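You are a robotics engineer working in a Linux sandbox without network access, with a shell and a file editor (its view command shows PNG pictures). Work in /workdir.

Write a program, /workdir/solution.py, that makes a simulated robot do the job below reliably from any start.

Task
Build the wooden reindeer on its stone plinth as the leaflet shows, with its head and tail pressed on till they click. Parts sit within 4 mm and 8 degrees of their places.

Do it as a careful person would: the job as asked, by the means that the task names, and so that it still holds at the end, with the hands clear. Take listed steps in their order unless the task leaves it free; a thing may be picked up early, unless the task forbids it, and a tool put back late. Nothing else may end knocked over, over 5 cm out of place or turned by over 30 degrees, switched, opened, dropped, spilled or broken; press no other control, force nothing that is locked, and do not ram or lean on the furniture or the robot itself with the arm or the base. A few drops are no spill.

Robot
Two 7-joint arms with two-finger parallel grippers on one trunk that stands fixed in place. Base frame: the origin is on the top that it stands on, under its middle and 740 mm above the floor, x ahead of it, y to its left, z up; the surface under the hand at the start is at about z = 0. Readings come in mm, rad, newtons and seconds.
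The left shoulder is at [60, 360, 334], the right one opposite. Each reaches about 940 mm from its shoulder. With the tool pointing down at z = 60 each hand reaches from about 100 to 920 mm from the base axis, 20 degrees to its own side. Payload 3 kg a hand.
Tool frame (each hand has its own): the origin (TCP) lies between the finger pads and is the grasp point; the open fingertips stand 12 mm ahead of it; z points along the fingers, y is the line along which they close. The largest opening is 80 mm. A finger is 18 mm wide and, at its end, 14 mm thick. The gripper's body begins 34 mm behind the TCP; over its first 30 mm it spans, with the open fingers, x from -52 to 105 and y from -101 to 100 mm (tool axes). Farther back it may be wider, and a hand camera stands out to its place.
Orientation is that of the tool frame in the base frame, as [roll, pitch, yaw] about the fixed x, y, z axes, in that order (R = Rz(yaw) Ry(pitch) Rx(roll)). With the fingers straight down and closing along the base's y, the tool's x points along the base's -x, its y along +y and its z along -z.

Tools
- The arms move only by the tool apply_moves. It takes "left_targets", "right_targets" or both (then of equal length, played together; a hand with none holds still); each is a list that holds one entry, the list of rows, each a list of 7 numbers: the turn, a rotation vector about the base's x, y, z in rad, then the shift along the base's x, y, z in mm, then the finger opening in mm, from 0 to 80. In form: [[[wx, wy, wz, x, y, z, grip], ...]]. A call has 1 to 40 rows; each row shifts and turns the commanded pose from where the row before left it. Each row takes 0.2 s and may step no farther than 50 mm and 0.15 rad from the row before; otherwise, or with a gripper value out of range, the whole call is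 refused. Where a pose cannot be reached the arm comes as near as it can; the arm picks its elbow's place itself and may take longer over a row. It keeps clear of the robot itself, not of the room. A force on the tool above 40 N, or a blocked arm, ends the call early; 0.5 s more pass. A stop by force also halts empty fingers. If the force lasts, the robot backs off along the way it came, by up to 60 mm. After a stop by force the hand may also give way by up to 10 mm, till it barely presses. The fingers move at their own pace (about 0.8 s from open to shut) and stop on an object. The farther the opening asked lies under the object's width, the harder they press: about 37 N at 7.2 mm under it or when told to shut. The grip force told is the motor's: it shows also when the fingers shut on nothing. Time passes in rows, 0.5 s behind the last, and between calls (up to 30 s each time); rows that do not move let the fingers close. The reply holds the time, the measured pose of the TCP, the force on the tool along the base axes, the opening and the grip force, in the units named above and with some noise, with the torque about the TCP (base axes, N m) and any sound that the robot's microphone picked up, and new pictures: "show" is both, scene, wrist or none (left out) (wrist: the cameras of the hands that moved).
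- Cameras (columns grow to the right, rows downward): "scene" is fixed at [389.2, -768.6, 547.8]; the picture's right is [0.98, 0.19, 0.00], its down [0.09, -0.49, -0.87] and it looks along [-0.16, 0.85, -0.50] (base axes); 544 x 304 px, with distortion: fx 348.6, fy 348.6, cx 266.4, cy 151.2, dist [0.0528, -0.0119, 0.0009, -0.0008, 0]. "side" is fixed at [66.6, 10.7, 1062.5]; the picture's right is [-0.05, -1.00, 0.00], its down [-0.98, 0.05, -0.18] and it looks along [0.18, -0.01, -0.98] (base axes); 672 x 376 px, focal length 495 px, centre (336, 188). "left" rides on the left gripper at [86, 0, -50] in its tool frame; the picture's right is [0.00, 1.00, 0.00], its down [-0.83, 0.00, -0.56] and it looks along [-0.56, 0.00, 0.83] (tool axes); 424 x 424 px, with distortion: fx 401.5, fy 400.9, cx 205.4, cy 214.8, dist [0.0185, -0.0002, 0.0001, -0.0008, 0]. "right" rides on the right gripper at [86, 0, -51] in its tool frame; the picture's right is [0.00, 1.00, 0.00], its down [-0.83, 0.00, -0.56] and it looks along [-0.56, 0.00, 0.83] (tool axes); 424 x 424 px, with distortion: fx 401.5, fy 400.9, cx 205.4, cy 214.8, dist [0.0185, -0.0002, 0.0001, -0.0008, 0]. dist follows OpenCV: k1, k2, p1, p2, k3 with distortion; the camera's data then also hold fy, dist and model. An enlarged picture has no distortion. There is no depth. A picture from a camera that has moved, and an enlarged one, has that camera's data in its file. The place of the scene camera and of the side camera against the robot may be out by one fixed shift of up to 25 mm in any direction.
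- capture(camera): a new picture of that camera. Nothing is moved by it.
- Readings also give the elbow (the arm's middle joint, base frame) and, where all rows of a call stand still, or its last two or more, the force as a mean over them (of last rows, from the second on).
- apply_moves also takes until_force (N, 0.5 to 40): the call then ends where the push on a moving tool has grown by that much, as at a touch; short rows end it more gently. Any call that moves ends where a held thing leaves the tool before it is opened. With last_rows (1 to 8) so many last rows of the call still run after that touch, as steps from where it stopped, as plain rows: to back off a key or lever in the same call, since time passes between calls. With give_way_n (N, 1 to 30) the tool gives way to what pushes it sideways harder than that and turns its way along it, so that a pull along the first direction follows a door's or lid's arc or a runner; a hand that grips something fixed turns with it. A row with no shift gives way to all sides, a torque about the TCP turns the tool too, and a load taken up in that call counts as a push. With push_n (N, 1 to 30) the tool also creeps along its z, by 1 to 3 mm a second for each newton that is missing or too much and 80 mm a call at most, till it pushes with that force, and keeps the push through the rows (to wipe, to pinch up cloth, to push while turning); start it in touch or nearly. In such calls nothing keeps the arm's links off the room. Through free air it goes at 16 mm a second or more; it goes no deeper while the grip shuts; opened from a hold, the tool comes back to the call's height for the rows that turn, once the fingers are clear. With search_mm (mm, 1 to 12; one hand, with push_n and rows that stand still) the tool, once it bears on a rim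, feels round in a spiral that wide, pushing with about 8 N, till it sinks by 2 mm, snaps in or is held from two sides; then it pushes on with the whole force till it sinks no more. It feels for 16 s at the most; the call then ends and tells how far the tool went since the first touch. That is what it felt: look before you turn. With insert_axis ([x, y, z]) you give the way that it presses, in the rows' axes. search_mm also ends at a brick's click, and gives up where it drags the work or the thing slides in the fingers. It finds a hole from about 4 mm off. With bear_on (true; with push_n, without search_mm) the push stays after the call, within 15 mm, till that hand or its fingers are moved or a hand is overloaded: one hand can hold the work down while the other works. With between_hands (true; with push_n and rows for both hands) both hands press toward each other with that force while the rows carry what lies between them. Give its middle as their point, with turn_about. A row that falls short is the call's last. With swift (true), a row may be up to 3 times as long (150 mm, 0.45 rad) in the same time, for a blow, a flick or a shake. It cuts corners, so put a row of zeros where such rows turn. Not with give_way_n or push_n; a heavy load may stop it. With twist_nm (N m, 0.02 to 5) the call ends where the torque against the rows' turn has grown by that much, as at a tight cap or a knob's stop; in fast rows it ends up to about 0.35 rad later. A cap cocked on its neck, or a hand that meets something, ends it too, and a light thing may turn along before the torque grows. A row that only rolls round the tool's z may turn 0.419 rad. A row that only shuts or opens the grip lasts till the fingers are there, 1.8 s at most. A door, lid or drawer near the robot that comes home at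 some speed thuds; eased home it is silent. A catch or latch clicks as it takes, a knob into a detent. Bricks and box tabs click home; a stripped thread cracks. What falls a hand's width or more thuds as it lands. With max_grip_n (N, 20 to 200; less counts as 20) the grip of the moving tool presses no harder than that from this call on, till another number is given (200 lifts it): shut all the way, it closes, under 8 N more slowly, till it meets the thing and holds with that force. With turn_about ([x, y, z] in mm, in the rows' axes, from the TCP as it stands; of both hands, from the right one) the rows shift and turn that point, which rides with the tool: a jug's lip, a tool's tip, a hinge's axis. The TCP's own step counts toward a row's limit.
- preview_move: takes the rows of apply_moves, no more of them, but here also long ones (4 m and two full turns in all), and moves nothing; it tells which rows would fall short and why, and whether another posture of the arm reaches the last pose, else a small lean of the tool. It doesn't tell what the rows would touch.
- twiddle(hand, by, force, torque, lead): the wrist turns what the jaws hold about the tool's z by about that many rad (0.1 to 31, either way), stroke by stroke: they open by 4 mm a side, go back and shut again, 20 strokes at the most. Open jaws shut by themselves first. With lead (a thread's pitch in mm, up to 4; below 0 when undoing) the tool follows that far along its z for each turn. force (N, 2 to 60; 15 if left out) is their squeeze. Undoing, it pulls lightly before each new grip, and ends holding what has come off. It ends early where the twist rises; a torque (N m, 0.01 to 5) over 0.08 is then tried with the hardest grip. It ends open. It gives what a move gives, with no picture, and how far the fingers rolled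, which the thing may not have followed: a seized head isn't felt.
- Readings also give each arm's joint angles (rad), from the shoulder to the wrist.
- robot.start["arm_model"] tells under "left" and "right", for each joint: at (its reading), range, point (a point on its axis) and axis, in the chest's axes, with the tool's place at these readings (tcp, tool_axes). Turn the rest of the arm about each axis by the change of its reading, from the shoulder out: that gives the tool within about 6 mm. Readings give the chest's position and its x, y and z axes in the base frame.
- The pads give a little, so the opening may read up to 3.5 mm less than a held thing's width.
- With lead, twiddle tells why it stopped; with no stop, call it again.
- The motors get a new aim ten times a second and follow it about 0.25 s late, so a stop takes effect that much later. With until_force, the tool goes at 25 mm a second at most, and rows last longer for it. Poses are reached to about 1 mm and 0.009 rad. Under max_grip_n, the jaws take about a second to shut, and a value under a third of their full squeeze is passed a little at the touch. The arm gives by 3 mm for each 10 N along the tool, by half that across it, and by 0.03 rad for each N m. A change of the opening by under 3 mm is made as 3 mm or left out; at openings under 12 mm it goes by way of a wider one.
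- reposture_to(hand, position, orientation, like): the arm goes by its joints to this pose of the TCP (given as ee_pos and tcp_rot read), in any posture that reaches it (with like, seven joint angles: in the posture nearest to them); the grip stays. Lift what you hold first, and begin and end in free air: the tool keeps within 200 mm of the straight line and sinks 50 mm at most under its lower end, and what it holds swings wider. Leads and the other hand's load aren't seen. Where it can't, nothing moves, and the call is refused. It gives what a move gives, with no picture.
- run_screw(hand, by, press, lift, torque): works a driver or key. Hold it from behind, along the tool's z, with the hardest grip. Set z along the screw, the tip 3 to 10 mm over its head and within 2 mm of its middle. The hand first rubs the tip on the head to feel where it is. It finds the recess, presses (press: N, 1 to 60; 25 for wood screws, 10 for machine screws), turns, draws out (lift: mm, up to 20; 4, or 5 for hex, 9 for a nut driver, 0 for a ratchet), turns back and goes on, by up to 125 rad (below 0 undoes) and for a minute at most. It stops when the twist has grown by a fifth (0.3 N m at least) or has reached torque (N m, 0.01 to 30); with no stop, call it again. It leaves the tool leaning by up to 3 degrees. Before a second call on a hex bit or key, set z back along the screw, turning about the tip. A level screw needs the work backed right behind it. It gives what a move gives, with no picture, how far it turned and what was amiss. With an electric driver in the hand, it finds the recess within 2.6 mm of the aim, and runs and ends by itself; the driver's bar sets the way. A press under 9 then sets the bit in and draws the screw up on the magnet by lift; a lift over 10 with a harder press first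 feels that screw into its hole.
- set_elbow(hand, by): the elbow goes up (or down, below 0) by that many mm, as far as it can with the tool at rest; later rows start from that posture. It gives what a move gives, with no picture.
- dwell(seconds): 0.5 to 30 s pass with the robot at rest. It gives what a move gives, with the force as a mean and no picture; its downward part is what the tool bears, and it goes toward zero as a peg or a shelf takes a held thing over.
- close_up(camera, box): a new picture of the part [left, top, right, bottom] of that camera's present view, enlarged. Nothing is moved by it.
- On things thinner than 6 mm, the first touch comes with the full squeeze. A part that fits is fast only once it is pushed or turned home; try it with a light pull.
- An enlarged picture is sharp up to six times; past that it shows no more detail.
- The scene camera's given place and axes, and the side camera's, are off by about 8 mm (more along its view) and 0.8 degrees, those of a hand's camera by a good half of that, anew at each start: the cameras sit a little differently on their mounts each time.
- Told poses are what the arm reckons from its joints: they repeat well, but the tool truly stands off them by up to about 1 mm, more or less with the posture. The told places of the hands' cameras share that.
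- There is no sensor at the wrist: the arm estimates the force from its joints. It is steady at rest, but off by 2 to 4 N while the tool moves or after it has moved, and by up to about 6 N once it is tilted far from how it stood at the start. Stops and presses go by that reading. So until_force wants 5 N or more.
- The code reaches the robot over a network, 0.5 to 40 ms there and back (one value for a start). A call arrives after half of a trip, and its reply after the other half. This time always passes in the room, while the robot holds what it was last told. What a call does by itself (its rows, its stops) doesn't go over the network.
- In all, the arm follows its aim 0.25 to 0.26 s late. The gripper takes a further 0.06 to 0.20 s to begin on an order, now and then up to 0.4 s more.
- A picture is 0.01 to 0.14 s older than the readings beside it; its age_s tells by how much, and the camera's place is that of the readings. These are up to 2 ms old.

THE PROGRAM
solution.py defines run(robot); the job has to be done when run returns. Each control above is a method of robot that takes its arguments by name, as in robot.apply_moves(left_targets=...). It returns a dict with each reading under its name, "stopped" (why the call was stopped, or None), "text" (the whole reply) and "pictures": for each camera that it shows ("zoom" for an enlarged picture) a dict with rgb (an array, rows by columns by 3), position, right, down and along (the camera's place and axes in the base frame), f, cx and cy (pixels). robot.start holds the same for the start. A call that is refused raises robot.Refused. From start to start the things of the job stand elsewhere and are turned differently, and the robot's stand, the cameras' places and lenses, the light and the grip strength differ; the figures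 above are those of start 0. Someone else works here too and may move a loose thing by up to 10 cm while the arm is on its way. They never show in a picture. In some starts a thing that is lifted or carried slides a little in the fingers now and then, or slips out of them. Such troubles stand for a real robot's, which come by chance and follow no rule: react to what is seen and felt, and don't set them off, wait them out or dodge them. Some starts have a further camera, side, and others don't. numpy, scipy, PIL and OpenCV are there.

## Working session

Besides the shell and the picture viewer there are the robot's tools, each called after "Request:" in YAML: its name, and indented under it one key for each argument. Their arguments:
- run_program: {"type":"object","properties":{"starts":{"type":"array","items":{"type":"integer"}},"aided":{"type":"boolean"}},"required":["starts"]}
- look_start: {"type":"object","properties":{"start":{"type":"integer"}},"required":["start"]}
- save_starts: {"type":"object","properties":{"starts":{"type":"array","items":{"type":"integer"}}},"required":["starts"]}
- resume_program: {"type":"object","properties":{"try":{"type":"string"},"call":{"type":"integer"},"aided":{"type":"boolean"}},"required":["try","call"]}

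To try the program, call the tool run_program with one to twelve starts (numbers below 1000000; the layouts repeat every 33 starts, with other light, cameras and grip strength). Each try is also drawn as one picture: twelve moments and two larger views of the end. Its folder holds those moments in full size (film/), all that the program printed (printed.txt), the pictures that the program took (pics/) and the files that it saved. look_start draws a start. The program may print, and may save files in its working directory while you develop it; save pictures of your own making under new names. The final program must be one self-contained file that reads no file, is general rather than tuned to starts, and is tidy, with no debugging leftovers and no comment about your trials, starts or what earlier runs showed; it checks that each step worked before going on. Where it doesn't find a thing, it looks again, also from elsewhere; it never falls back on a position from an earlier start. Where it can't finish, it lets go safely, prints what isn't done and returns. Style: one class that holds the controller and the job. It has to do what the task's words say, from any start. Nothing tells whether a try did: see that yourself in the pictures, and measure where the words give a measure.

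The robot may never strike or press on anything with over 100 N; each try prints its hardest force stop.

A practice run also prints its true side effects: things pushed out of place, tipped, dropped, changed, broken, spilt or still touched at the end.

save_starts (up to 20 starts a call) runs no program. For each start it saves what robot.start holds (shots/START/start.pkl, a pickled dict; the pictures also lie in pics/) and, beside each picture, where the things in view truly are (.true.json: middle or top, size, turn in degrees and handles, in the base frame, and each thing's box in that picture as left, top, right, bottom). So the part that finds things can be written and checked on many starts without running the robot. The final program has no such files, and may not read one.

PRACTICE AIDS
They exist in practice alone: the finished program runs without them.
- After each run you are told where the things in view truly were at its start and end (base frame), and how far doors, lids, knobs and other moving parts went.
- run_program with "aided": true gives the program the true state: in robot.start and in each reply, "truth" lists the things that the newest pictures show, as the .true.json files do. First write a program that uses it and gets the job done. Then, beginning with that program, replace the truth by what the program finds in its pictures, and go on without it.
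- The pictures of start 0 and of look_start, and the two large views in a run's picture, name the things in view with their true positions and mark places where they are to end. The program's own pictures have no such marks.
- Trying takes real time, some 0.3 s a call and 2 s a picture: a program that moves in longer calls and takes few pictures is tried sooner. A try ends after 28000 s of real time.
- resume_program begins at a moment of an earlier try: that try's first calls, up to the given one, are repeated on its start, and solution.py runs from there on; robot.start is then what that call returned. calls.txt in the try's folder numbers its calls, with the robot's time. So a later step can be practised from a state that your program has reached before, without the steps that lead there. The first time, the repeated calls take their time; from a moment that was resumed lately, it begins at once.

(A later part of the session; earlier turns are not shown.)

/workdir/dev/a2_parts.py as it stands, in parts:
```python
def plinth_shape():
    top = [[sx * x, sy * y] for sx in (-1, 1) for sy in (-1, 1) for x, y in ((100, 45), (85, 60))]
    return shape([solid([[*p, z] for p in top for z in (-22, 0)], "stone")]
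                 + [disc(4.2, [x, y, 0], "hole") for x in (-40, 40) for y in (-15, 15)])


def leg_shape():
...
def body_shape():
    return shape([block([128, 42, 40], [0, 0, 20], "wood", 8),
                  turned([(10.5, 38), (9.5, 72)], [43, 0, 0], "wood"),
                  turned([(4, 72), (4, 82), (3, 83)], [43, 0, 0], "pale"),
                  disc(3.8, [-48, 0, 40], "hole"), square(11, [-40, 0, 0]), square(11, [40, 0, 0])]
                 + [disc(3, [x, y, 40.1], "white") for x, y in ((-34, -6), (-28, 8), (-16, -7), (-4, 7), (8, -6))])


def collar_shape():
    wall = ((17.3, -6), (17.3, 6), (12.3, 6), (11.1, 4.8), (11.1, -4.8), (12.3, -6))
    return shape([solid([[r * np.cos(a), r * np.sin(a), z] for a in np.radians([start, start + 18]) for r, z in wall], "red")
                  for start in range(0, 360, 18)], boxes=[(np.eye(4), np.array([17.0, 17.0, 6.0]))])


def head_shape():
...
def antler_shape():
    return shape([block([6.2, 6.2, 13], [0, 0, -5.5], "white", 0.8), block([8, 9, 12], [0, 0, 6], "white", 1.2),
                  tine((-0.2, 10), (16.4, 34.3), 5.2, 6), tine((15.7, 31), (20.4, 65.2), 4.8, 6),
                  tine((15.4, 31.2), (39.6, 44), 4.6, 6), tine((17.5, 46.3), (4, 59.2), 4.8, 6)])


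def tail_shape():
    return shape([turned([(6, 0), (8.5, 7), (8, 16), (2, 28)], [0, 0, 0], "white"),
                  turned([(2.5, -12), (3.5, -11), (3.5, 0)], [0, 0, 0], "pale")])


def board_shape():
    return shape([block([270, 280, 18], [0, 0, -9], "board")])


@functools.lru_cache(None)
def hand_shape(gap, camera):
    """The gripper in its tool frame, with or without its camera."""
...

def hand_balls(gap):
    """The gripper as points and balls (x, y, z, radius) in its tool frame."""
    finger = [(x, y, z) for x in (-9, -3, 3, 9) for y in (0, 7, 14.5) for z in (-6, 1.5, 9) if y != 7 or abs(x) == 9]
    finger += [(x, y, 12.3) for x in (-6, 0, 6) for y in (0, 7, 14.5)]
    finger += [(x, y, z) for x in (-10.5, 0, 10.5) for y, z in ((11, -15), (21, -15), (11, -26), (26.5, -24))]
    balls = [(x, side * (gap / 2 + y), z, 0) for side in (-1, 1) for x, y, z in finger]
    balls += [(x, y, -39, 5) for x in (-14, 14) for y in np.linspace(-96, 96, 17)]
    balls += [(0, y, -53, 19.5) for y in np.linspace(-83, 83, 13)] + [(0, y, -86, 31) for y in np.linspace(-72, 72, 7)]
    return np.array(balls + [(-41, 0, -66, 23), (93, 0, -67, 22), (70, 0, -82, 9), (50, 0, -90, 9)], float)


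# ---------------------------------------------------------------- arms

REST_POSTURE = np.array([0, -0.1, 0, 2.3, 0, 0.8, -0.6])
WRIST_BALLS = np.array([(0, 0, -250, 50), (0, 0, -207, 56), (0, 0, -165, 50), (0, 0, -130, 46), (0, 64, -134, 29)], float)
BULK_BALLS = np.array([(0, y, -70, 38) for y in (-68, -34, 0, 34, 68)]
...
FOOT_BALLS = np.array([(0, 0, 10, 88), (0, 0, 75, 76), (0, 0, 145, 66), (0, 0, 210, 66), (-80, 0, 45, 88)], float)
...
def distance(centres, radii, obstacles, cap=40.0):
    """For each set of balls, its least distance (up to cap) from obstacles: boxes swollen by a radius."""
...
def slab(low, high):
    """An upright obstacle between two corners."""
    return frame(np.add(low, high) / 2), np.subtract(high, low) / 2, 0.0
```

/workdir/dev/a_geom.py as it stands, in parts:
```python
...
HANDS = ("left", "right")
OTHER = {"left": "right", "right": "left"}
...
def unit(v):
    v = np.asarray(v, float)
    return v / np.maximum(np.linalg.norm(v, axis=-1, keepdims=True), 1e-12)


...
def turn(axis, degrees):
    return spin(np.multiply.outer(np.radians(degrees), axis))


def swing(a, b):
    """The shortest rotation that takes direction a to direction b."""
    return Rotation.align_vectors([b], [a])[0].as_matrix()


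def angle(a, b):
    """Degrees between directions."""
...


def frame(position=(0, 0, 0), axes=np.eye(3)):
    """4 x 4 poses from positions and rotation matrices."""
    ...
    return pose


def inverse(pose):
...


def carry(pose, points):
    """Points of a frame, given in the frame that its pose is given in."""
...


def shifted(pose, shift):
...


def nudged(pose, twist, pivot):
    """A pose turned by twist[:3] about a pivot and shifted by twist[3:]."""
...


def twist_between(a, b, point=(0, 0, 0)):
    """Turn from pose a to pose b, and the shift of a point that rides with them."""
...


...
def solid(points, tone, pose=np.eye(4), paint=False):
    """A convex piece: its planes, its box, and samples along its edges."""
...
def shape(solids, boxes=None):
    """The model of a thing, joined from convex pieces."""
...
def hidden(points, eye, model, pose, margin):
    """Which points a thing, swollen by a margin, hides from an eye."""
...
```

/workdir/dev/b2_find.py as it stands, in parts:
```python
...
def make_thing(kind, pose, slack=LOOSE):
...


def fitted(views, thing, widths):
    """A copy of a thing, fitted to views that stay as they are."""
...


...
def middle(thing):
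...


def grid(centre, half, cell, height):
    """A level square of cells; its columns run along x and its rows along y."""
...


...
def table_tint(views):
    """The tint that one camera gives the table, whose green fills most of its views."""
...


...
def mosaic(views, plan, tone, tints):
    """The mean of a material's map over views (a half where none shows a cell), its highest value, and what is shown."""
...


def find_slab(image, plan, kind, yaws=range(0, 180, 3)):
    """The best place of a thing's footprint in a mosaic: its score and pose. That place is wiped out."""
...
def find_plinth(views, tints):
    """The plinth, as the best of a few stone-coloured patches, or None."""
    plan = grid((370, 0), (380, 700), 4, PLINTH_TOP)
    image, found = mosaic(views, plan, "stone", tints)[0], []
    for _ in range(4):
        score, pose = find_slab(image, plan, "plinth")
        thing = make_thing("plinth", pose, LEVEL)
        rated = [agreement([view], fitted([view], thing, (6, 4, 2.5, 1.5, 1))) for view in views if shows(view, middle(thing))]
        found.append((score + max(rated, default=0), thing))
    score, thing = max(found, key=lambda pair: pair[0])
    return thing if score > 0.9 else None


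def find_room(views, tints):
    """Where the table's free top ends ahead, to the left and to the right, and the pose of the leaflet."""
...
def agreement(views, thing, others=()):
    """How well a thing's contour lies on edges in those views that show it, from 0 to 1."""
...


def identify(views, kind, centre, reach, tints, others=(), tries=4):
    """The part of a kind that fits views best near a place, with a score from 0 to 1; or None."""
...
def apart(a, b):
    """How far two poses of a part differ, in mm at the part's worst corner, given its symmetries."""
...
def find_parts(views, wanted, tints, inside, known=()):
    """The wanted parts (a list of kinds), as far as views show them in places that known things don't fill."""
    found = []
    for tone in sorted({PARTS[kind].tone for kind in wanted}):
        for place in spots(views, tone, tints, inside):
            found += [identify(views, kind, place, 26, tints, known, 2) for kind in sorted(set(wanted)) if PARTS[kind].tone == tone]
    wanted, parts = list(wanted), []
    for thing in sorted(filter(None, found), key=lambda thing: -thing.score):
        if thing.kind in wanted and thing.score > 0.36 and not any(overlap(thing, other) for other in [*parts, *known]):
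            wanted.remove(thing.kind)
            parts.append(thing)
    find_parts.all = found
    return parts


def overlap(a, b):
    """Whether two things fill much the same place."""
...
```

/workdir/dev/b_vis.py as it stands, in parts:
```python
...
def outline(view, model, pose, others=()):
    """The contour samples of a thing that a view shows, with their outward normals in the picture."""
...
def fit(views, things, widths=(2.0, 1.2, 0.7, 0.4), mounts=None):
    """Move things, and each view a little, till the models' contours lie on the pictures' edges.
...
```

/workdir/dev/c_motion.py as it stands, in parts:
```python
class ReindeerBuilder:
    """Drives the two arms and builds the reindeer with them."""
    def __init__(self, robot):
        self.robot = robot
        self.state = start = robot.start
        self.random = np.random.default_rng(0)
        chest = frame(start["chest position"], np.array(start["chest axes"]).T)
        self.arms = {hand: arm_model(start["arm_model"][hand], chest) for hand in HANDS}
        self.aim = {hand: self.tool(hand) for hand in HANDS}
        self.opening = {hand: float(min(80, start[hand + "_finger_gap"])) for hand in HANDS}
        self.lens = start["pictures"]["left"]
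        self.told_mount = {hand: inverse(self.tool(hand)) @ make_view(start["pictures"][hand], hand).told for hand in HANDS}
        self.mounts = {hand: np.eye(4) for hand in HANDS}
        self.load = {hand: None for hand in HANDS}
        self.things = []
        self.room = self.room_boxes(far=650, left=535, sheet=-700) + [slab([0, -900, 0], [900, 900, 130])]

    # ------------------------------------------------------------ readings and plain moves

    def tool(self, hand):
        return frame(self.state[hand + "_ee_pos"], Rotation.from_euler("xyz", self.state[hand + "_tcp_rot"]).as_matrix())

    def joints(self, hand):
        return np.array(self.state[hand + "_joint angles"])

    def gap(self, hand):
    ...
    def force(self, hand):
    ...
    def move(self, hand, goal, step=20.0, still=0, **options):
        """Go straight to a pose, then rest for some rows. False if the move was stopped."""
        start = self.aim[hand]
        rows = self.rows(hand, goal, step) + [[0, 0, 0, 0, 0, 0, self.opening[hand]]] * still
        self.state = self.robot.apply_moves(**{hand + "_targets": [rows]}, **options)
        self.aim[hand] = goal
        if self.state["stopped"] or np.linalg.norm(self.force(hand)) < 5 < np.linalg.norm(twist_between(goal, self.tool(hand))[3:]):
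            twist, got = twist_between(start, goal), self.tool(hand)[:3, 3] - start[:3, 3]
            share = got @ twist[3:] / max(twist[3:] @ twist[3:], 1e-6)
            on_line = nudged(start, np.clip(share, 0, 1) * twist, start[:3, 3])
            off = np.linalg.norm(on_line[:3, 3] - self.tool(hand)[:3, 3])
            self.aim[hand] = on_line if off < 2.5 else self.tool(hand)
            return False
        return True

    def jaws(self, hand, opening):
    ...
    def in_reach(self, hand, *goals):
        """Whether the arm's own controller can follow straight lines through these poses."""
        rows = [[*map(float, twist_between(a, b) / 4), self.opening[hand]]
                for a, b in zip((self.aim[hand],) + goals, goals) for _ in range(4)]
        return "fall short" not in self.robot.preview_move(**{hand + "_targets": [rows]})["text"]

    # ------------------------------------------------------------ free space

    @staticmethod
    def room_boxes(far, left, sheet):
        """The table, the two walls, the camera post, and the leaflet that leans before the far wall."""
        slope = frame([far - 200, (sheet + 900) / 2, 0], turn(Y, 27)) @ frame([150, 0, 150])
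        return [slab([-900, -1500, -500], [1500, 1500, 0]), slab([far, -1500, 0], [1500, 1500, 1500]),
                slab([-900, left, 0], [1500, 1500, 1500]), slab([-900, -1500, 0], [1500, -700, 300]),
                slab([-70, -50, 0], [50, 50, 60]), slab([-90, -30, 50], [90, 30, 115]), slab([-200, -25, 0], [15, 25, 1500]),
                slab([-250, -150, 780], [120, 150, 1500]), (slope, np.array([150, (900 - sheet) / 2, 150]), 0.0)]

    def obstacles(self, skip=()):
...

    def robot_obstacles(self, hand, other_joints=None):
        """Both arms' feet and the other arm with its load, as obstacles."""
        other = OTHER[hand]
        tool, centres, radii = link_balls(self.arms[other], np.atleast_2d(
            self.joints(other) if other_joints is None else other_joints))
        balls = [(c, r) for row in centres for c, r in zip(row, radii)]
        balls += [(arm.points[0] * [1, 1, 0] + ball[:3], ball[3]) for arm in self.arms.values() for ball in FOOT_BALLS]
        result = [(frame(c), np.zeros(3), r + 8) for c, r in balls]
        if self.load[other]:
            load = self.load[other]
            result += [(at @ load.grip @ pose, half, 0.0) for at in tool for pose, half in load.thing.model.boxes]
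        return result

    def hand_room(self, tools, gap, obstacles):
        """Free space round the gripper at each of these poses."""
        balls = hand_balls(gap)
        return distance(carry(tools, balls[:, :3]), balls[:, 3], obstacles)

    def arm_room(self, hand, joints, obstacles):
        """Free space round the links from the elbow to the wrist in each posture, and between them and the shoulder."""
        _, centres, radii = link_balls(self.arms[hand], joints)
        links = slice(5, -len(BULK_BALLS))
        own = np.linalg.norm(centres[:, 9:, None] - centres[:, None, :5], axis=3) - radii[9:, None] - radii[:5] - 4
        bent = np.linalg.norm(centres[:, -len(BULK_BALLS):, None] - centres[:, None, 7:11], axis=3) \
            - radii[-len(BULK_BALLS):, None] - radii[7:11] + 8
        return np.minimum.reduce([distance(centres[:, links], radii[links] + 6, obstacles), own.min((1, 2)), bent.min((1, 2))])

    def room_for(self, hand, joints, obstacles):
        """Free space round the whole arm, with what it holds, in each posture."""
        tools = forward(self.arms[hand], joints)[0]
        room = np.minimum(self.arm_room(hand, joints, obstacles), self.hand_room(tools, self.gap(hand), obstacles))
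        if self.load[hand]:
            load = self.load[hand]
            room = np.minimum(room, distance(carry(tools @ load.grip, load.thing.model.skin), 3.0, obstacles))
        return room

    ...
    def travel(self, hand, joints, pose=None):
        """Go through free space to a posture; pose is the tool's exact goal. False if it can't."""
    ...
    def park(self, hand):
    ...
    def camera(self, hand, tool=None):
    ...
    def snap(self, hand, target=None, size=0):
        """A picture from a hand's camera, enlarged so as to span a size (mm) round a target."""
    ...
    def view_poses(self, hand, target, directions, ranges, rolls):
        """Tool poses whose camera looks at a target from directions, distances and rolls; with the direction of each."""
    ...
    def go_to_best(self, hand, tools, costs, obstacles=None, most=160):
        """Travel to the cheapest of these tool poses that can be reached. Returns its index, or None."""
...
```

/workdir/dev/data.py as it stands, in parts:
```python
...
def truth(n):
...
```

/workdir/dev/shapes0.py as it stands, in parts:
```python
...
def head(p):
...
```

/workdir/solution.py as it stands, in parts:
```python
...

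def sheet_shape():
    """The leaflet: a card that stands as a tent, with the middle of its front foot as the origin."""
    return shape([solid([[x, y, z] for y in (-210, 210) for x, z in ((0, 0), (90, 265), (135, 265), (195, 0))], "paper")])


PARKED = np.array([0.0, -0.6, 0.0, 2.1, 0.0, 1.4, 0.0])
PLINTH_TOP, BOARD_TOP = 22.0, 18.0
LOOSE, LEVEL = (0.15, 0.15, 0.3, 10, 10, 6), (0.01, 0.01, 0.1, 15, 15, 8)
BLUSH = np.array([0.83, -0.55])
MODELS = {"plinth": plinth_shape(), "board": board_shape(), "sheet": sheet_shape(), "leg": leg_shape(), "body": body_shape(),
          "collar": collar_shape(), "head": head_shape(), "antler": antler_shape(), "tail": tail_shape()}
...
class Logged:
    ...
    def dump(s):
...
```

```bash
cd /workdir; cat > dev/consts.py <<'E'


PARKED = np.array([0.0, -0.6, 0.0, 2.1, 0.0, 1.4, 0.0])


# ---------------------------------------------------------------- the kit

PLINTH_TOP, BOARD_TOP = 22.0, 18.0
ORDER = ("leg", "leg", "body", "collar", "head", "antler", "antler", "tail")
MODELS = {"plinth": plinth_shape(), "board": board_shape(), "sheet": sheet_shape(), "leg": leg_shape(), "body": body_shape(),
          "collar": collar_shape(), "head": head_shape(), "antler": antler_shape(), "tail": tail_shape()}
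ROUND, HALF_ROUND = range(0, 360, 15), range(0, 180, 15)
SAME, FLIPPED, SPUN = (frame(axes=turn(Z, yaws)) for yaws in ([0], [0, 180], ROUND))

# tone: the material that gives it away.        twins: its symmetries.
# rests: (what points down, how deep it sticks in a board, yaws).
# holds: (point, closing axis, width, how far the pads may sit off the point, cost).
# parent, seats: where it belongs.              tips: its points that meet the parent first.
# depth: how far it slides home from there.     clicks: whether it has to be pressed till it clicks.
PARTS = {
    "leg": Record(
        tone="wood", twins=FLIPPED, rests=[(-Z, 14, HALF_ROUND), (X, 0, ROUND), (Y, 0, ROUND)],
        holds=[((0, 0, 61), X, 16, 7, 0), ((0, 0, 59), Y, 44, 7, 0.8)],
        parent="plinth", seats=frame([[-40, 0, 0], [40, 0, 0]]), tips=[(0, -15, -14), (0, 15, -14)], depth=14, clicks=False),
    "body": Record(
        tone="wood", twins=SAME, rests=[(-Z, 0, ROUND), (Y, 0, ROUND), (-Y, 0, ROUND), ((-0.4, 0, 0.9), 0, ROUND)],
        holds=[((-3, 0, 23), Y, 42, 9, 0), ((-3, 0, 20), Z, 40, 9, 1), ((43, 0, 57), X, 20, 5, 3)],
        parent="plinth", seats=frame([0, 0, 70]) @ FLIPPED, tips=[(-40, 0, 0), (40, 0, 0)], depth=14, clicks=False),
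    "collar": Record(
        tone="red", twins=np.vstack([SPUN, frame(axes=turn(X, 180)) @ SPUN]),
        rests=[(-Z, 0, [0]), ((0.4, 0, -0.9), 0, ROUND), ((1, 0, -1), 0, ROUND), (X, 0, HALF_ROUND)],
        holds=[((0, 0, 0), Y, 36, 7, 0)],
        parent="body", seats=frame([[43, 0, 46]]), tips=[(0, 0, -6)], depth=43, clicks=False),
    "head": Record(
        tone="wood", twins=SAME,
        rests=[(-Z, 0, ROUND), (Z, 0, ROUND), (-X, 0, ROUND), ((0, 0.9, -0.45), 0, ROUND), ((0, -0.9, -0.45), 0, ROUND)],
        holds=[((2, 0, 15), Y, 34, 7, 0), ((3, 0, 16), Z, 32, 7, 1)],
        parent="body", seats=frame([[43, 0, 72]]), tips=[(0, 0, 0)], depth=11, clicks=True),
    "antler": Record(
        tone="white", twins=SAME, rests=[(-Z, 12, ROUND), (X, 0, ROUND), (-X, 0, ROUND)],
        holds=[((0, 13, 47), X, 6, 5, 0), ((0, 8, 22), (0, 0.826, -0.564), 5.2, 9, 2)],
        parent="head", seats=frame([[-2, 8.5, 32], [-2, -8.5, 32]]) @ FLIPPED, tips=[(0, 0, -12)], depth=12, clicks=False),
    "tail": Record(
        tone="white", twins=SPUN, rests=[(-Z, 12, [0]), (X, 0, ROUND)],
        holds=[((0, 0, 11.5), Y, 17, 6, 0)],
        parent="body", seats=frame([[-48, 0, 40]]), tips=[(0, 0, -12)], depth=12, clicks=True)}

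# How far a fit may move a thing: three turns (rad) and three shifts (mm).
LOOSE = (0.15, 0.15, 0.3, 10, 10, 6)
LEVEL = (0.002, 0.002, 0.1, 15, 15, 0.3)
KNOWN = (0.01, 0.01, 0.02, 1.5, 1.5, 0.7)
HELD = (0.04, 0.15, 0.04, 4, 1.5, 4)

BLUSH = np.array([0.83, -0.55])
APPROACH = 45.0
E
python3 - <<'E'
p='/workdir/dev/a2_parts.py'; s=open(p).read()
s=s.replace('''@functools.lru_cache(None)
def hand_shape''','''def sheet_shape():
    """The leaflet, which stands like a tent; the origin is the middle of its front foot."""
    side = ((0, 0), (90, 265), (135, 265), (195, 0))
    return shape([solid([[x, y, z] for y in (-210, 210) for x, z in side], "paper")],
                 boxes=[(frame(axes=turn(Y, 19)) @ frame([60, 0, 140]), np.array([66, 216, 146])),
                        (frame([145, 0, 135]), np.array([55, 216, 135]))])


@functools.lru_cache(None)
def hand_shape''')
a=s.index('def hand_balls'); b=s.index('# ---------------------------------------------------------------- arms')
s=s[:a]+'''def finger_points(gap):
    """Points on both fingers in the tool frame."""
    finger = [(x, y, z) for x in (-9, -3, 3, 9) for y in (0, 7, 14.5) for z in (-6, 1.5, 9) if y != 7 or abs(x) == 9]
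    finger += [(x, y, 12.3) for x in (-6, 0, 6) for y in (0, 7, 14.5)]
    finger += [(x, y, z) for x in (-10.5, 0, 10.5) for y, z in ((11, -15), (21, -15), (11, -26), (26.5, -24))]
    return np.array([(x, side * (gap / 2 + y), z) for side in (-1, 1) for x, y, z in finger])


'''+s[b:]
s=s.replace('''WRIST_BALLS =''','''# Balls (x, y, z, radius) that fill the gripper's body and the wrist, in the tool frame, and an arm's foot.
PALM_BALLS = np.array([(x, y, -39, 5) for x in (-14, 0, 14) for y in np.linspace(-96, 96, 17)]
                      + [(0, y, -53, 19.5) for y in np.linspace(-83, 83, 13)]
                      + [(0, y, -86, 31) for y in np.linspace(-72, 72, 7)]
                      + [(-41, 0, -66, 23), (93, 0, -67, 22), (70, 0, -82, 9), (50, 0, -90, 9)], float)
WRIST_BALLS =''')
s+='''

def finger_room(tools, gap, obstacles, cap=40.0):
    return distance(carry(tools, finger_points(gap)), 0.0, obstacles, cap)


def palm_room(tools, obstacles, cap=40.0):
    return distance(carry(tools, PALM_BALLS[:, :3]), PALM_BALLS[:, 3], obstacles, cap)


def backed(tools, length):
    """Tool poses drawn back along the fingers."""
    return tools @ frame([0, 0, -length])


def boxes_of(thing, swell=0.0):
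    return [(thing.pose @ pose, half, swell) for pose, half in thing.model.boxes]
'''
open(p,'w').write(s)

p='/workdir/dev/b2_find.py'; s=open(p).read()
s=s.replace('thing = make_thing("plinth", pose, LEVEL)','thing = make_thing("plinth", pose, LOOSE)')
s=s.replace("    find_parts.all = found\n","")
s+='''

# ---------------------------------------------------------------- grasps

@functools.lru_cache(None)
def grasps(kind):
    """Ways to hold a part: tool poses in its frame by direction and by offset of the pads, their widths and costs."""
    own = boxes_of(make_thing(kind, np.eye(4)))
    offsets = np.array([(x, 0, z) for z in (0, 2, -2.5, -4.8, -6.5, -8.2) for x in (0, -3, 3, -6, 6)], float)
    poses, widths, costs = [], [], []
    for point, axis, width, play, cost in PARTS[kind].holds:
        axes = (swing(Y, axis) @ turn(Y, ROUND)[:, None] @ turn(Z, [0, 180])).reshape(-1, 3, 3)
        tools = frame(point, axes)[:, None] @ frame(offsets - 3 * Z)
        flat = tools.reshape(-1, 4, 4)
        room = np.minimum.reduce([palm_room(flat, own) - 4, finger_room(flat, width + 2, own)]
                                 + [finger_room(backed(flat, back), width + 10, own) - 1 for back in (0, 8, 16, 26)])
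        poses.append(tools)
        widths += [width] * len(tools)
        costs.append(np.where(room.reshape(len(tools), -1) > 0, cost + (offsets ** 2).sum(1) / play ** 2, np.inf))
    return np.vstack(poses), np.array(widths), np.vstack(costs)


def grasp_costs(kind, poses, obstacles, margin, slant):
    """The cost of each grasp on a part at each of these poses, by direction, offset and pose.

    The fingers open by a margin on each side; a tool that slants by that many degrees costs 1.
    """
    holds, widths, own = grasps(kind)
    costs = np.full(own.shape + (len(poses),), np.inf)
    tools = poses @ holds[:, None, 0]
    slants = angle(tools[..., :3, 2], -Z)
    way, pose = np.nonzero((slants < 92) & np.isfinite(own).any(1)[:, None])
    tools = tools[way, pose]
    palm = np.minimum.reduce([palm_room(t, obstacles, 25) for t in (
        backed(tools, 3), backed(tools, APPROACH), shifted(tools, 30 * Z), shifted(tools, 70 * Z))])
    for width in np.unique(widths):
        index = np.flatnonzero((palm > 3) & (widths[way] == width))
        k, offset = np.nonzero(np.isfinite(own[way[index]]))
        k = index[k]
        tools = poses[pose[k]] @ holds[way[k], offset]
        room = finger_room(tools, width + 2 * margin, obstacles, 5)
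        k, offset, tools, room = (array[room > 0.9] for array in (k, offset, tools, room))
        for gap, sweep in ((width, tools), (width, shifted(tools, 12 * Z)), (width + 2 * margin, backed(tools, 12)),
                           (width + 2 * margin, backed(tools, 28))):
            room = np.minimum(room, finger_room(sweep, gap, obstacles, 5))
        costs[way[k], offset, pose[k]] = np.where(
            room > 0.9, 0.5 * (1 - room / 5) ** 2 + 2 * (1 - palm[k] / 25) ** 2 + (slants[way[k], pose[k]] / slant) ** 2, np.inf)
    return costs


def upright_twin(thing):
    """A round part's pose, spun about its axis so that its y is level."""
    axis = thing.pose[:3, 2]
    if len(PARTS[thing.kind].twins) < len(SPUN) or angle(axis * np.sign(axis[2]), Z) < 3:
        return thing.pose
    level = unit(np.cross(Z, axis))
    return frame(thing.pose[:3, 3], np.column_stack([np.cross(level, axis), level, axis]))
'''
open(p,'w').write(s)

p='/workdir/dev/c_motion.py'; s=open(p).read()
a=s.index('        self.things = []'); b=s.index('    # ------------------------------------------------------------ readings')
s=s[:a]+'''        self.tints, self.bounds, self.sheet = {}, None, None
        self.boards, self.loose, self.built = [], [], []
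        self.heard = []

'''+s[b:]
a=s.index('    @staticmethod\n    def room_boxes'); b=s.index('    def robot_obstacles')
s=s[:a]+'''    def obstacles(self, *skip):
        """The table, the walls, the camera post, and all things but those to be skipped."""
        room = self.bounds or Record(far=650, left=545, right=-900)
        result = [slab([-900, -1500, -500], [1500, 1500, 0]), slab([room.far - 8, -1500, 0], [1500, 1500, 1500]),
                  slab([-900, room.left - 8, 0], [1500, 1500, 1500]), slab([-900, -1500, 0], [1500, room.right - 60, 160]),
                  slab([-70, -50, 0], [50, 50, 60]), slab([-90, -30, 50], [90, 30, 115]),
                  slab([-200, -25, 0], [15, 25, 1500]), slab([-250, -150, 780], [120, 150, 1500])]
        if self.bounds is None:
            return result + [slab([0, -900, 0], [900, 900, 130]), slab([500, -900, 0], [900, 900, 270])]
        for things, swell in (([self.sheet], 3), (self.boards + self.built, 0), (self.loose, 2)):
            result += [box for thing in things if not any(thing is other for other in skip) for box in boxes_of(thing, swell)]
        return result

'''+s[b:]
a=s.index('    def hand_room'); b=s.index('    def arm_room')
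s=s[:a]+'''    def hand_room(self, hand, tools, obstacles):
        """Free space round the gripper at each of these poses."""
        return np.minimum(finger_room(tools, self.gap(hand), obstacles), palm_room(tools, obstacles))

'''+s[b:]
s=s.replace('self.hand_room(tools, self.gap(hand), obstacles)','self.hand_room(hand, tools, obstacles)')
s=s.replace('''        self.state = self.robot.apply_moves(**{hand + "_targets": [rows]}, **options)
''','''        self.state = self.robot.apply_moves(**{hand + "_targets": [rows]}, **options)
        self.heard.append("click" in self.state["text"].lower())
''')
s+='''
    def look(self, hand, points, elevation, ranges, earlier=(), blinds=(), obstacles=None):
        """Bring a hand's camera to where it sees points from about an elevation, and from aside of earlier views."""
        points = np.atleast_2d(points)
        target = points.mean(0)
        heights, bearings = np.radians([(h, b) for h in (12, 22, 34, 48, 62, 76, 89.9) if abs(h - elevation) < 42
                                        for b in range(0, 360, 20 if h < 70 else 45 if h < 80 else 360)]).T
        directions = np.c_[np.cos(heights) * np.cos(bearings), np.cos(heights) * np.sin(bearings), np.sin(heights)]
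        costs = ((np.degrees(heights) - elevation) / 22) ** 2
        for view in earlier:
            costs += 5 * (1 - np.linalg.norm(np.cross(directions, unit(view.pose[:3, 3] - target)), axis=1))
        for k, direction in enumerate(directions if blinds else ()):
            eye = target + ranges[0] * direction
            costs[k] += 6 * np.any([hidden(points, eye, *blind) for blind in blinds], 0).mean()
        tools, index = self.view_poses(hand, target, directions, ranges, np.arange(0, 360, 40))
        far = np.linalg.norm(self.camera(hand, tools)[:, :3, 3] - target, axis=1) - ranges[0]
        return self.go_to_best(hand, tools, costs[index] + np.abs(far) / 120, obstacles) is not None
'''
open(p,'w').write(s)
E
cat > dev/d_job.py <<'E'

    def blinds(self, things):
        return [(thing.model, thing.pose, -0.2) for thing in things]

    # ------------------------------------------------------------ getting to know the table

    def rise(self):
        """Lift both hands clear of whatever stands on the table, and park them."""
        for hand in HANDS:
            x, y, z = self.tool(hand)[:3, 3]
            self.move(hand, frame([min(x, 500), np.clip(y, -500, 400), max(z, 400)], self.tool(hand)[:3, :3]), 40)
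            self.park(hand)

    def overview(self, again):
        """Pictures of the whole table from above; from other places when it is looked over again."""
        views = []
        for hand, side in zip(HANDS, (1, -1)):
            for place in ((230, 430), (440, 380), (460, 100), (190, 130)):
                target = np.r_[np.multiply(place, [1, side]) + again * self.random.uniform(-90, 90, 2), 0]
                if self.look(hand, target, 76 if again else 90, [500]):
                    views.append(self.snap(hand))
            self.park(hand)
        return views

    def on_table(self, place):
        """Whether a place lies on the table's top, outside the robot's feet and the camera post."""
        feet = [np.linalg.norm(place[:2] - arm.points[0, :2] + [10, 0]) for arm in self.arms.values()]
        return (-70 < place[0] < self.bounds.far - 5 and self.bounds.right < place[1] < self.bounds.left - 5
                and min(feet) > 96 and np.linalg.norm(place[:2]) > 55)

    def survey(self):
        """Find the plinth, the edges of the table and the boards, calibrate the cameras, and find the parts."""
        for again in (False, True, True):
            views = self.overview(again)
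            self.tints = {hand: table_tint([view for view in views if view.hand == hand]) for hand in HANDS}
            plinth = find_plinth(views, self.tints)
            if plinth:
                self.bounds = find_room(views, self.tints)
                self.sheet, self.built = make_thing("sheet", self.bounds.sheet), [plinth]
                if self.calibrate(plinth):
                    break
        else:
            raise RuntimeError("the plinth was not found")
        for view in views:
            view.pose = view.told @ self.mounts[view.hand]
            view.blinds += self.blinds([self.sheet])
        plan = grid((370, 0), (380, 750), 4, BOARD_TOP)
        image = mosaic(views, plan, "board", self.tints)[0]
        for score, pose in (find_slab(image, plan, "board") for _ in range(2)):
            if score > 0.45:
                self.boards.append(fitted(views, make_thing("board", pose, LEVEL), (5, 3, 2, 1)))
        self.loose = find_parts(views, ORDER, self.tints, self.on_table, self.built)

    def calibrate(self, plinth):
        """Fit the places of both hand cameras to pictures of the plinth. False if they don't agree."""
        views, unseen = [], [slab([0, -900, 0], [900, 900, 110])]
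        for hand in HANDS:
            own = []
            for along, reach in ((-50, 250), (50, 390), (40, 250), (-40, 390)):
                if self.look(hand, carry(plinth.pose, [along, 0, 0]), 55, [reach, reach + 40], own, self.blinds([self.sheet]),
                             self.obstacles() + self.robot_obstacles(hand) + unseen):
                    own.append(self.snap(hand))
            views += own
            self.park(hand)
        plinth.slack = LEVEL
        mounts = {hand: np.eye(4) for hand in HANDS}
        fit(views, [plinth], (9, 7, 5, 3.5, 2.5, 1.5, 1, 0.6, 0.4), mounts)
        if len(views) < 6 or min(agreement([view], plinth) for view in views) < 0.4:
            return False
        self.mounts = mounts
        return True

    def search(self, kind):
        """Look over the whole table again for the plinth and for all parts that are still to be fitted."""
        views = self.overview(True)
        for view in views:
            view.blinds += self.blinds([self.sheet])
        plinth = find_plinth(views, self.tints)
        if plinth:
            self.follow(fitted(views, make_thing("plinth", plinth.pose, LEVEL), (4, 2.5, 1.5, 1)).pose)
        found = find_parts(views, ORDER[len(self.built) - 1:], self.tints, self.on_table, self.built)
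        self.loose = found + [old for old in self.loose if not any(new.kind == old.kind for new in found)]

    def follow(self, pose):
        """Move all that is built along with the plinth."""
        old = self.built[0].pose
        pose = min(pose @ FLIPPED, key=lambda twin: angle(twin[:3, 0], old[:3, 0]))
        for thing in self.built:
            thing.pose = pose @ inverse(old) @ thing.pose

    def inspect(self, hand, thing):
        """Measure a loose part from close by. If it isn't there, look for it nearby. False if it is gone."""
        others = [other for other in self.loose + self.built if other is not thing]
        for reach, span, elevation in ((250, 3.2 * thing.model.radius + 30, 58), (380, 400, 76)):
            views, points = [], carry(thing.pose, thing.model.corners[::16])
            for _ in range(2):
                if self.look(hand, points, elevation, [reach, reach + 60], views, self.blinds(others + [self.sheet])):
                    views.append(self.snap(hand, middle(thing), span))
            if span < 400:
                found = identify(views, thing.kind, middle(thing), 16, self.tints, others, 6)
                if found and len(views) == 2 and found.score > 0.5 and not any(overlap(found, other) for other in others):
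                    thing.pose = fitted(views, make_thing(thing.kind, found.pose), (1, 0.6, 0.4)).pose
                    return True
            else:
                for found in find_parts(views, [thing.kind], self.tints, self.on_table, others):
                    if apart(found, thing) > 4:
                        thing.pose = found.pose
                        return self.inspect(hand, thing)
        return False

    # ------------------------------------------------------------ planning

    def seats(self, kind):
        """The poses that a part of this kind may still take."""
        part = PARTS[kind]
        parent = next(thing for thing in self.built if thing.kind == part.parent)
        seats = parent.pose @ part.seats
        if kind == "body":
            first, second = (carry(thing.pose, [0, 0, 84]) for thing in self.built if thing.kind == "leg")
            along = unit((second - first) * [1, 1, 0])
            seats = frame((first + second) / 2 - 14 * Z, np.column_stack([along, np.cross(Z, along), Z])) @ FLIPPED
        taken = [thing.pose[:3, 3] for thing in self.built if thing.kind == kind]
        return np.array([seat for seat in seats if all(np.linalg.norm(seat[:3, 3] - place) > 8 for place in taken)])

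    def facing(self, bodies):
        """Of the body's two poses, the one that leaves more room for the work on the head."""
        heads = carry(bodies, [43, 0, 130])
        room = distance(heads[:, None], 0.0, self.obstacles(*self.built, *self.loose)[1:], 170)
        shoulders = np.array([arm.points[0] for arm in self.arms.values()])
        reach = np.linalg.norm(heads[:, None, :2] - shoulders[:, :2], axis=2)
        return bodies[[np.argmax(room - 0.5 * np.maximum(0, 400 - reach).sum(1) - 0.05 * reach[:, 1])]]

    def headroom(self, kind, goal):
        """How far above its goal a part is carried so as to pass over all that is built."""
        top = max(carry(thing.pose, thing.model.corners)[:, 2].max() for thing in self.built)
        return max(top + 22 - carry(goal, MODELS[kind].corners)[:, 2].min(), PARTS[kind].depth + 30)

    def plan(self, thing, goals, hands=HANDS, goal_costs=0.0):
        """The best hand, grasp and postures to take a part from where it lies to one of these goals, or None."""
        kind, twins = thing.kind, PARTS[thing.kind].twins
        holds, widths, own = grasps(kind)
        starts, ends = upright_twin(thing) @ twins, (goals[:, None] @ twins).reshape(-1, 4, 4)
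        obstacles = self.obstacles(thing)
        fixed = obstacles + self.robot_obstacles(hands[0], PARKED)[-2 * len(FOOT_BALLS):]
        picks = grasp_costs(kind, starts, fixed, 6, 60) + own[..., None]
        places = grasp_costs(kind, ends, fixed, 4, 45) + np.repeat(np.broadcast_to(goal_costs, len(goals)), len(twins))
        lift = 50.0 if kind == "body" else 65.0
        heights = np.array([self.headroom(kind, end) for end in ends])
        best = None
        for hand in hands:
            around = obstacles + self.robot_obstacles(hand, PARKED)
            totals, postures = [], []
            for costs, other, poses in ((picks, places, starts), (places, picks, ends)):
                bound = costs + other.min(2, keepdims=True)
                order = np.argsort(bound.min(1), axis=None)[:min(400, np.isfinite(bound.min(1)).sum())]
                way, pose = np.unravel_index(order, bound[:, 0].shape)
                tools = poses[pose] @ holds[way, bound[way, :, pose].argmin(1)]
                course = ([backed(tools, APPROACH), tools, shifted(tools, lift * Z)] if poses is starts else
                          [shifted(tools, np.outer(heights[pose], Z)), tools, backed(tools, APPROACH)])
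                effort, joints = np.full(bound[:, 0].shape, np.inf), np.zeros(bound[:, 0].shape + (3, 7))
                if len(order):
                    joints[way, pose], effort[way, pose] = self.postures(hand, np.stack(course, 1), around, 6)
                totals.append(costs + effort[:, None])
                postures.append(joints)
            total = totals[0].min(2) + totals[1].min(2)
            way, offset = np.unravel_index(total.argmin(), total.shape)
            if total[way, offset] < (best.cost if best else np.inf):
                i, j = (costs[way, offset].argmin() for costs in totals)
                best = Record(cost=total[way, offset], hand=hand, hold=holds[way, offset], width=widths[way], lift=lift,
                              start=starts[i], twin=twins[j % len(twins)], goal=ends[j], height=heights[j],
                              pick_joints=postures[0][way, i], place_joints=postures[1][way, j])
        return best

    # ------------------------------------------------------------ taking a part

    def settle(self, hand, goal, point, within=0.35):
        """Go to a pose, and make up for what the arm falls short of it at a point (in the tool frame)."""
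        self.move(hand, goal @ inverse(self.tool(hand)) @ self.aim[hand] if self.near(hand, goal) else goal, 8, still=1)
        for _ in range(5):
            error = twist_between(self.tool(hand), goal, point)
            if np.linalg.norm(error[3:5]) < within and abs(error[5]) < 2 * within and np.linalg.norm(error[:3]) < 0.012:
                break
            self.move(hand, nudged(self.aim[hand], 0.8 * error, carry(self.aim[hand], point)), 8, still=1)

    def near(self, hand, goal):
        return np.linalg.norm(goal[:3, 3] - self.tool(hand)[:3, 3]) < 3

    def holding(self, hand):
        """Whether the fingers still stand as far apart as the held part is wide."""
        return self.gap(hand) > max(1.5, self.load[hand].width - 8)

    def pick(self, thing, plan):
        """Take a part and lift it. False if it isn't where it was, or isn't in the hand after all."""
        hand, others = plan.hand, [other for other in self.loose + self.built if other is not thing]
        thing.pose = plan.start
        self.park(OTHER[hand])
        self.jaws(hand, plan.width + 12)
        if not self.travel(hand, plan.pick_joints[0], backed(thing.pose @ plan.hold, APPROACH)):
            return False
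        view = self.snap(hand, middle(thing), 2.6 * thing.model.radius + 20)
        seen = fitted([view], make_thing(thing.kind, thing.pose, KNOWN), (1.5, 1, 0.6, 0.4))
        if agreement([view], seen, others) < 0.35:
            return False
        thing.pose = seen.pose
        grasp = thing.pose @ plan.hold
        if not self.in_reach(hand, grasp, shifted(grasp, plan.lift * Z)):
            return False
        arrived = self.move(hand, backed(grasp, 6), 6, until_force=9)
        if arrived:
            self.settle(hand, backed(grasp, 3), plan.hold[:3, :3].T @ np.zeros(3), 0.6)
            self.move(hand, grasp @ inverse(self.tool(hand)) @ self.aim[hand], 1, until_force=7)
            arrived = np.linalg.norm(twist_between(grasp, self.tool(hand))[3:]) < 2.5
        if arrived:
            self.jaws(hand, 0)
            self.load[hand] = Record(thing=thing, width=plan.width, grip=inverse(plan.hold))
            arrived = self.holding(hand) and self.gap(hand) < plan.width + 4
        if not arrived:
            self.let_go(hand, plan.width + 12)
            return False
        self.loose = [other for other in self.loose if other is not thing]
        self.move(hand, shifted(self.aim[hand], 16 * Z), 3)
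        self.move(hand, shifted(grasp, plan.lift * Z), 10)
        return self.holding(hand)

    def let_go(self, hand, opening):
        """Open the fingers and draw the hand back along them."""
        self.load[hand] = None
        self.jaws(hand, max(opening, 14))
        self.move(hand, backed(self.aim[hand], APPROACH), 6)

    # ------------------------------------------------------------ fitting a part

    def held(self, hand):
        """The held part, where the hand's reading puts it."""
        load, tool = self.load[hand], self.tool(hand)
        load.thing.pose, load.thing.slack, load.thing.slack_axes = tool @ load.grip, HELD, tool[:3, :3]
        load.thing.pivot = carry(inverse(load.grip), [0, 0, 3])
        return load.thing

    def goal_of(self, thing, plan):
        """The free seat next to a part, turned as the plan has it."""
        goals = self.seats(thing.kind) @ plan.twin
        return min(goals, key=lambda goal: np.linalg.norm(twist_between(goal, plan.goal) * [100, 100, 100, 1, 1, 1]))

    def watch(self, hand, plan, earlier):
        """Bring the other hand's camera to where it sees the held part meet its seat."""
        part, goal = PARTS[self.held(hand).kind], self.goal_of(self.held(hand), plan)
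        hover = shifted(goal, (part.depth + 9) * Z)
        entries = carry(goal @ inverse(plan.twin), part.tips) + (part.depth + 1) * Z
        points = np.vstack([entries + offset for offset in (4 * X, -4 * X, 4 * Y, -4 * Y, 6 * Z)])
        blinds = self.blinds(self.built + self.loose + [self.sheet]) + [
            (self.held(hand).model, hover, -0.2), (hand_shape(round(self.gap(hand)), True), hover @ inverse(self.load[hand].grip), 3)]
        obstacles = self.obstacles() + self.robot_obstacles(OTHER[hand], np.vstack([self.joints(hand), plan.place_joints]))
        return self.look(OTHER[hand], points, 25, [200, 260, 330], earlier, blinds, obstacles)

    def close_view(self, camera, thing, goal):
        """A picture that spans a part and its seat."""
        points = np.vstack([carry(pose, thing.model.corners) for pose in (thing.pose, goal)])
        return self.snap(camera, (points.min(0) + points.max(0)) / 2, np.linalg.norm(np.ptp(points, axis=0)) + 25)

    def measure(self, hand, views, slack):
        """Fit the held part and what it goes onto to views. False if the part isn't seen well."""
        thing, tool = self.held(hand), self.tool(hand)
        thing.slack = slack
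        for other in self.built:
            other.slack = KNOWN
        best = fitted(views, thing, (3, 2, 1.2, 0.7))
        if agreement(views, best, self.built) < 0.6 and slack is HELD:
            pivot, tries = carry(thing.pose, thing.pivot), [best]
            for tilt, x, z in itertools.product((-0.35, 0, 0.35), (-6, 0, 6), (-6, 0, 6, 12)):
                start = copy.copy(thing)
                start.pose = nudged(thing.pose, np.r_[tilt * tool[:3, 1], tool[:3, :3] @ [x, 0, z]], pivot)
                tries.append(fitted(views, start, (3, 2, 1.2, 0.7)))
            best = max(tries, key=lambda candidate: agreement(views, candidate, self.built))
        thing.pose = best.pose
        fit(views, [thing] + self.built, (1.5, 1, 0.6, 0.4))
        self.load[hand].grip = inverse(tool) @ thing.pose
        return agreement(views, thing, self.built) > 0.4

    def check_plinth(self, view):
        """Follow the plinth if it has been moved. False if a view doesn't show it."""
        plinth = self.built[0]
        seen = fitted([view], make_thing("plinth", plinth.pose, LEVEL), (4, 2.5, 1.5, 0.8))
        if agreement([view], seen, self.built[1:]) < 0.4:
            seen = find_plinth([view], self.tints)
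            if seen is None:
                return False
            seen = fitted([view], make_thing("plinth", seen.pose, LEVEL), (4, 2.5, 1.5, 0.8))
        if np.abs(carry(seen.pose, plinth.model.corners) - carry(plinth.pose, plinth.model.corners)).max() > 2:
            self.follow(seen.pose)
        return True

    def align(self, hand, plan, height):
        """Hold the part over its seat, at a height above where they meet."""
        thing = self.held(hand)
        part, goal, grip = PARTS[thing.kind], self.goal_of(thing, plan), self.load[hand].grip
        tip = carry(grip @ inverse(plan.twin), np.mean(part.tips, 0))
        self.settle(hand, shifted(goal, (part.depth + height) * Z) @ inverse(grip), tip, 0.3 if height < 5 else 1.5)

    def shortfall(self, hand, plan):
        """How far the held part stands above its seat."""
        thing = self.held(hand)
        return thing.pose[2, 3] - self.goal_of(thing, plan)[2, 3]

    def lower(self, hand, length, force, step):
        """Go down till the push has grown by a force. True if it has."""
        for _ in range(int(np.ceil(length / (30 * step)))):
            part = min(length, 30 * step)
            length -= part
            if not self.move(hand, shifted(self.aim[hand], -part * Z), step, until_force=force):
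                return True
        return False

    def insert(self, hand, plan):
        """Carry the held part over its seat, line it up by eye and slide it home. False if that didn't work."""
        thing, observer = self.held(hand), OTHER[hand]
        part = PARTS[thing.kind]
        if not self.travel(hand, plan.place_joints[0], shifted(plan.goal, plan.height * Z) @ plan.hold):
            return False
        if not (self.holding(hand) and self.watch(hand, plan, [])):
            return False
        self.check_plinth(self.snap(observer))
        self.align(hand, plan, 22)
        self.measure(hand, [self.close_view(h, self.held(hand), self.held(hand).pose) for h in HANDS], HELD)
        for attempt in range(4):
            self.align(hand, plan, 9)
            goal = self.goal_of(thing, plan)
            views = [self.close_view(h, self.held(hand), goal) for h in (observer, hand)]
            if self.watch(hand, plan, views[:1]):
                views.append(self.close_view(observer, self.held(hand), goal))
            if not self.holding(hand):
                return False
            if not self.measure(hand, views, HELD):
                continue
            self.align(hand, plan, 2)
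            if not self.measure(hand, [self.close_view(h, self.held(hand), goal) for h in HANDS], (0.005, 0.02, 0.005, 0.5, 0.3, 0.5)):
                continue
            self.align(hand, plan, 1.2)
            self.lower(hand, part.depth + 5, 7, 1)
            if self.shortfall(hand, plan) > part.depth - 3:
                continue
            if part.clicks:
                self.lower(hand, self.shortfall(hand, plan) + 12, 30, 0.7)
            elif self.shortfall(hand, plan) > 1.5:
                self.lower(hand, self.shortfall(hand, plan) + 5, 14, 0.7)
            if self.shortfall(hand, plan) < 2:
                return True
        return False

    def fit_part(self, kind):
        """One attempt to take a part of this kind to its seat. True if it sits there afterwards."""
        if not any(thing.kind == kind for thing in self.loose):
            self.search(kind)
            return False
        thing = min((thing for thing in self.loose if thing.kind == kind), key=lambda thing: thing.pose[2, 2])
        hand = min(HANDS, key=lambda h: abs(np.linalg.norm((middle(thing) - self.arms[h].points[0])[:2]) - 330))
        self.park(OTHER[hand])
        if not self.inspect(hand, thing):
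            self.loose = [other for other in self.loose if other is not thing]
            return False
        goals = self.facing(self.seats(kind)) if kind == "body" else self.seats(kind)
        plan = self.plan(thing, goals)
        if plan is None:
            raise RuntimeError("no plan")
        hand = plan.hand
        if not self.pick(thing, plan):
            return False
        if not self.insert(hand, plan):
            raise RuntimeError("not inserted")
        thing = self.held(hand)
        goal = self.goal_of(thing, plan)
        self.let_go(hand, plan.width + 8)
        placed = make_thing(kind, thing.pose @ inverse(plan.twin), (0.05, 0.05, 0.1, 2, 2, 2))
        views = [self.close_view(h, placed, placed.pose) for h in HANDS]
        fit(views, [placed] + self.built, (1.5, 1, 0.6, 0.4))
        self.built.append(placed)
        self.park(OTHER[hand])
        self.jaws(hand, 80) if self.hand_room(hand, self.tool(hand)[None], self.obstacles())[0] > 35 else None
        return True

    def build(self):
        self.rise()
        self.survey()
        for kind in ORDER:
            if not any(self.fit_part(kind) for _ in range(6)):
                raise RuntimeError(f"the {kind} could not be fitted")
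        for hand in HANDS:
            self.park(hand)
E
cat > dev/dbg.py <<'E'


import time as _time, pickle as _pickle, sys as _sys, traceback as _tb
np.set_printoptions(suppress=True, precision=2, linewidth=200)
_OUT = []
_DIR = '.'
def _p(*a):
    _OUT.append(' '.join(str(x) for x in a))
class Logged:
    def __init__(s, robot):
        s.r = robot; s.start = robot.start; s.Refused = robot.Refused; s.log = [('start', {}, robot.start)]
    def __getattr__(s, name):
        f = getattr(s.r, name)
        def call(**k):
            try: rep = f(**k)
            except s.Refused as e:
                s.log.append((name, k, str(e))); _p('     REFUSED', name, str(e)[:200]); raise
            s.log.append((name, k, rep))
            if rep.get('stopped') and 'as much as was asked' not in rep['stopped']: _p('     STOP', len(s.log) - 1, name, rep['stopped'][:300])
            if name == 'preview_move' and 'short' in rep['text']: _p('     PREVIEW', rep['text'][:300])
            extra = [x for x in rep if x not in ('stopped', 'text', 'time_s', 'pictures', 'truth') and not x.startswith(('left', 'right', 'chest', 'stopped in', 'head pan'))]
            if name in ('apply_moves', 'reposture_to', 'dwell') and extra: _p('     NOTE', len(s.log) - 1, [(x, rep[x]) for x in extra])
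            return rep
        return call
def _pose(p):
    return '%s yaw %.1f tilt %.1f' % (p[:3, 3].round(1), np.degrees(np.arctan2(p[1, 0], p[0, 0])), angle(p[:3, 2], Z))
def _draw(views, things, name):
    ims = []
    for view in views:
        im = np.ascontiguousarray(view.rgb[..., ::-1])
        for t in things:
            for u in outline(view, t.model, t.pose, [(o.model, o.pose, -.2) for o in things if o is not t]).pixels:
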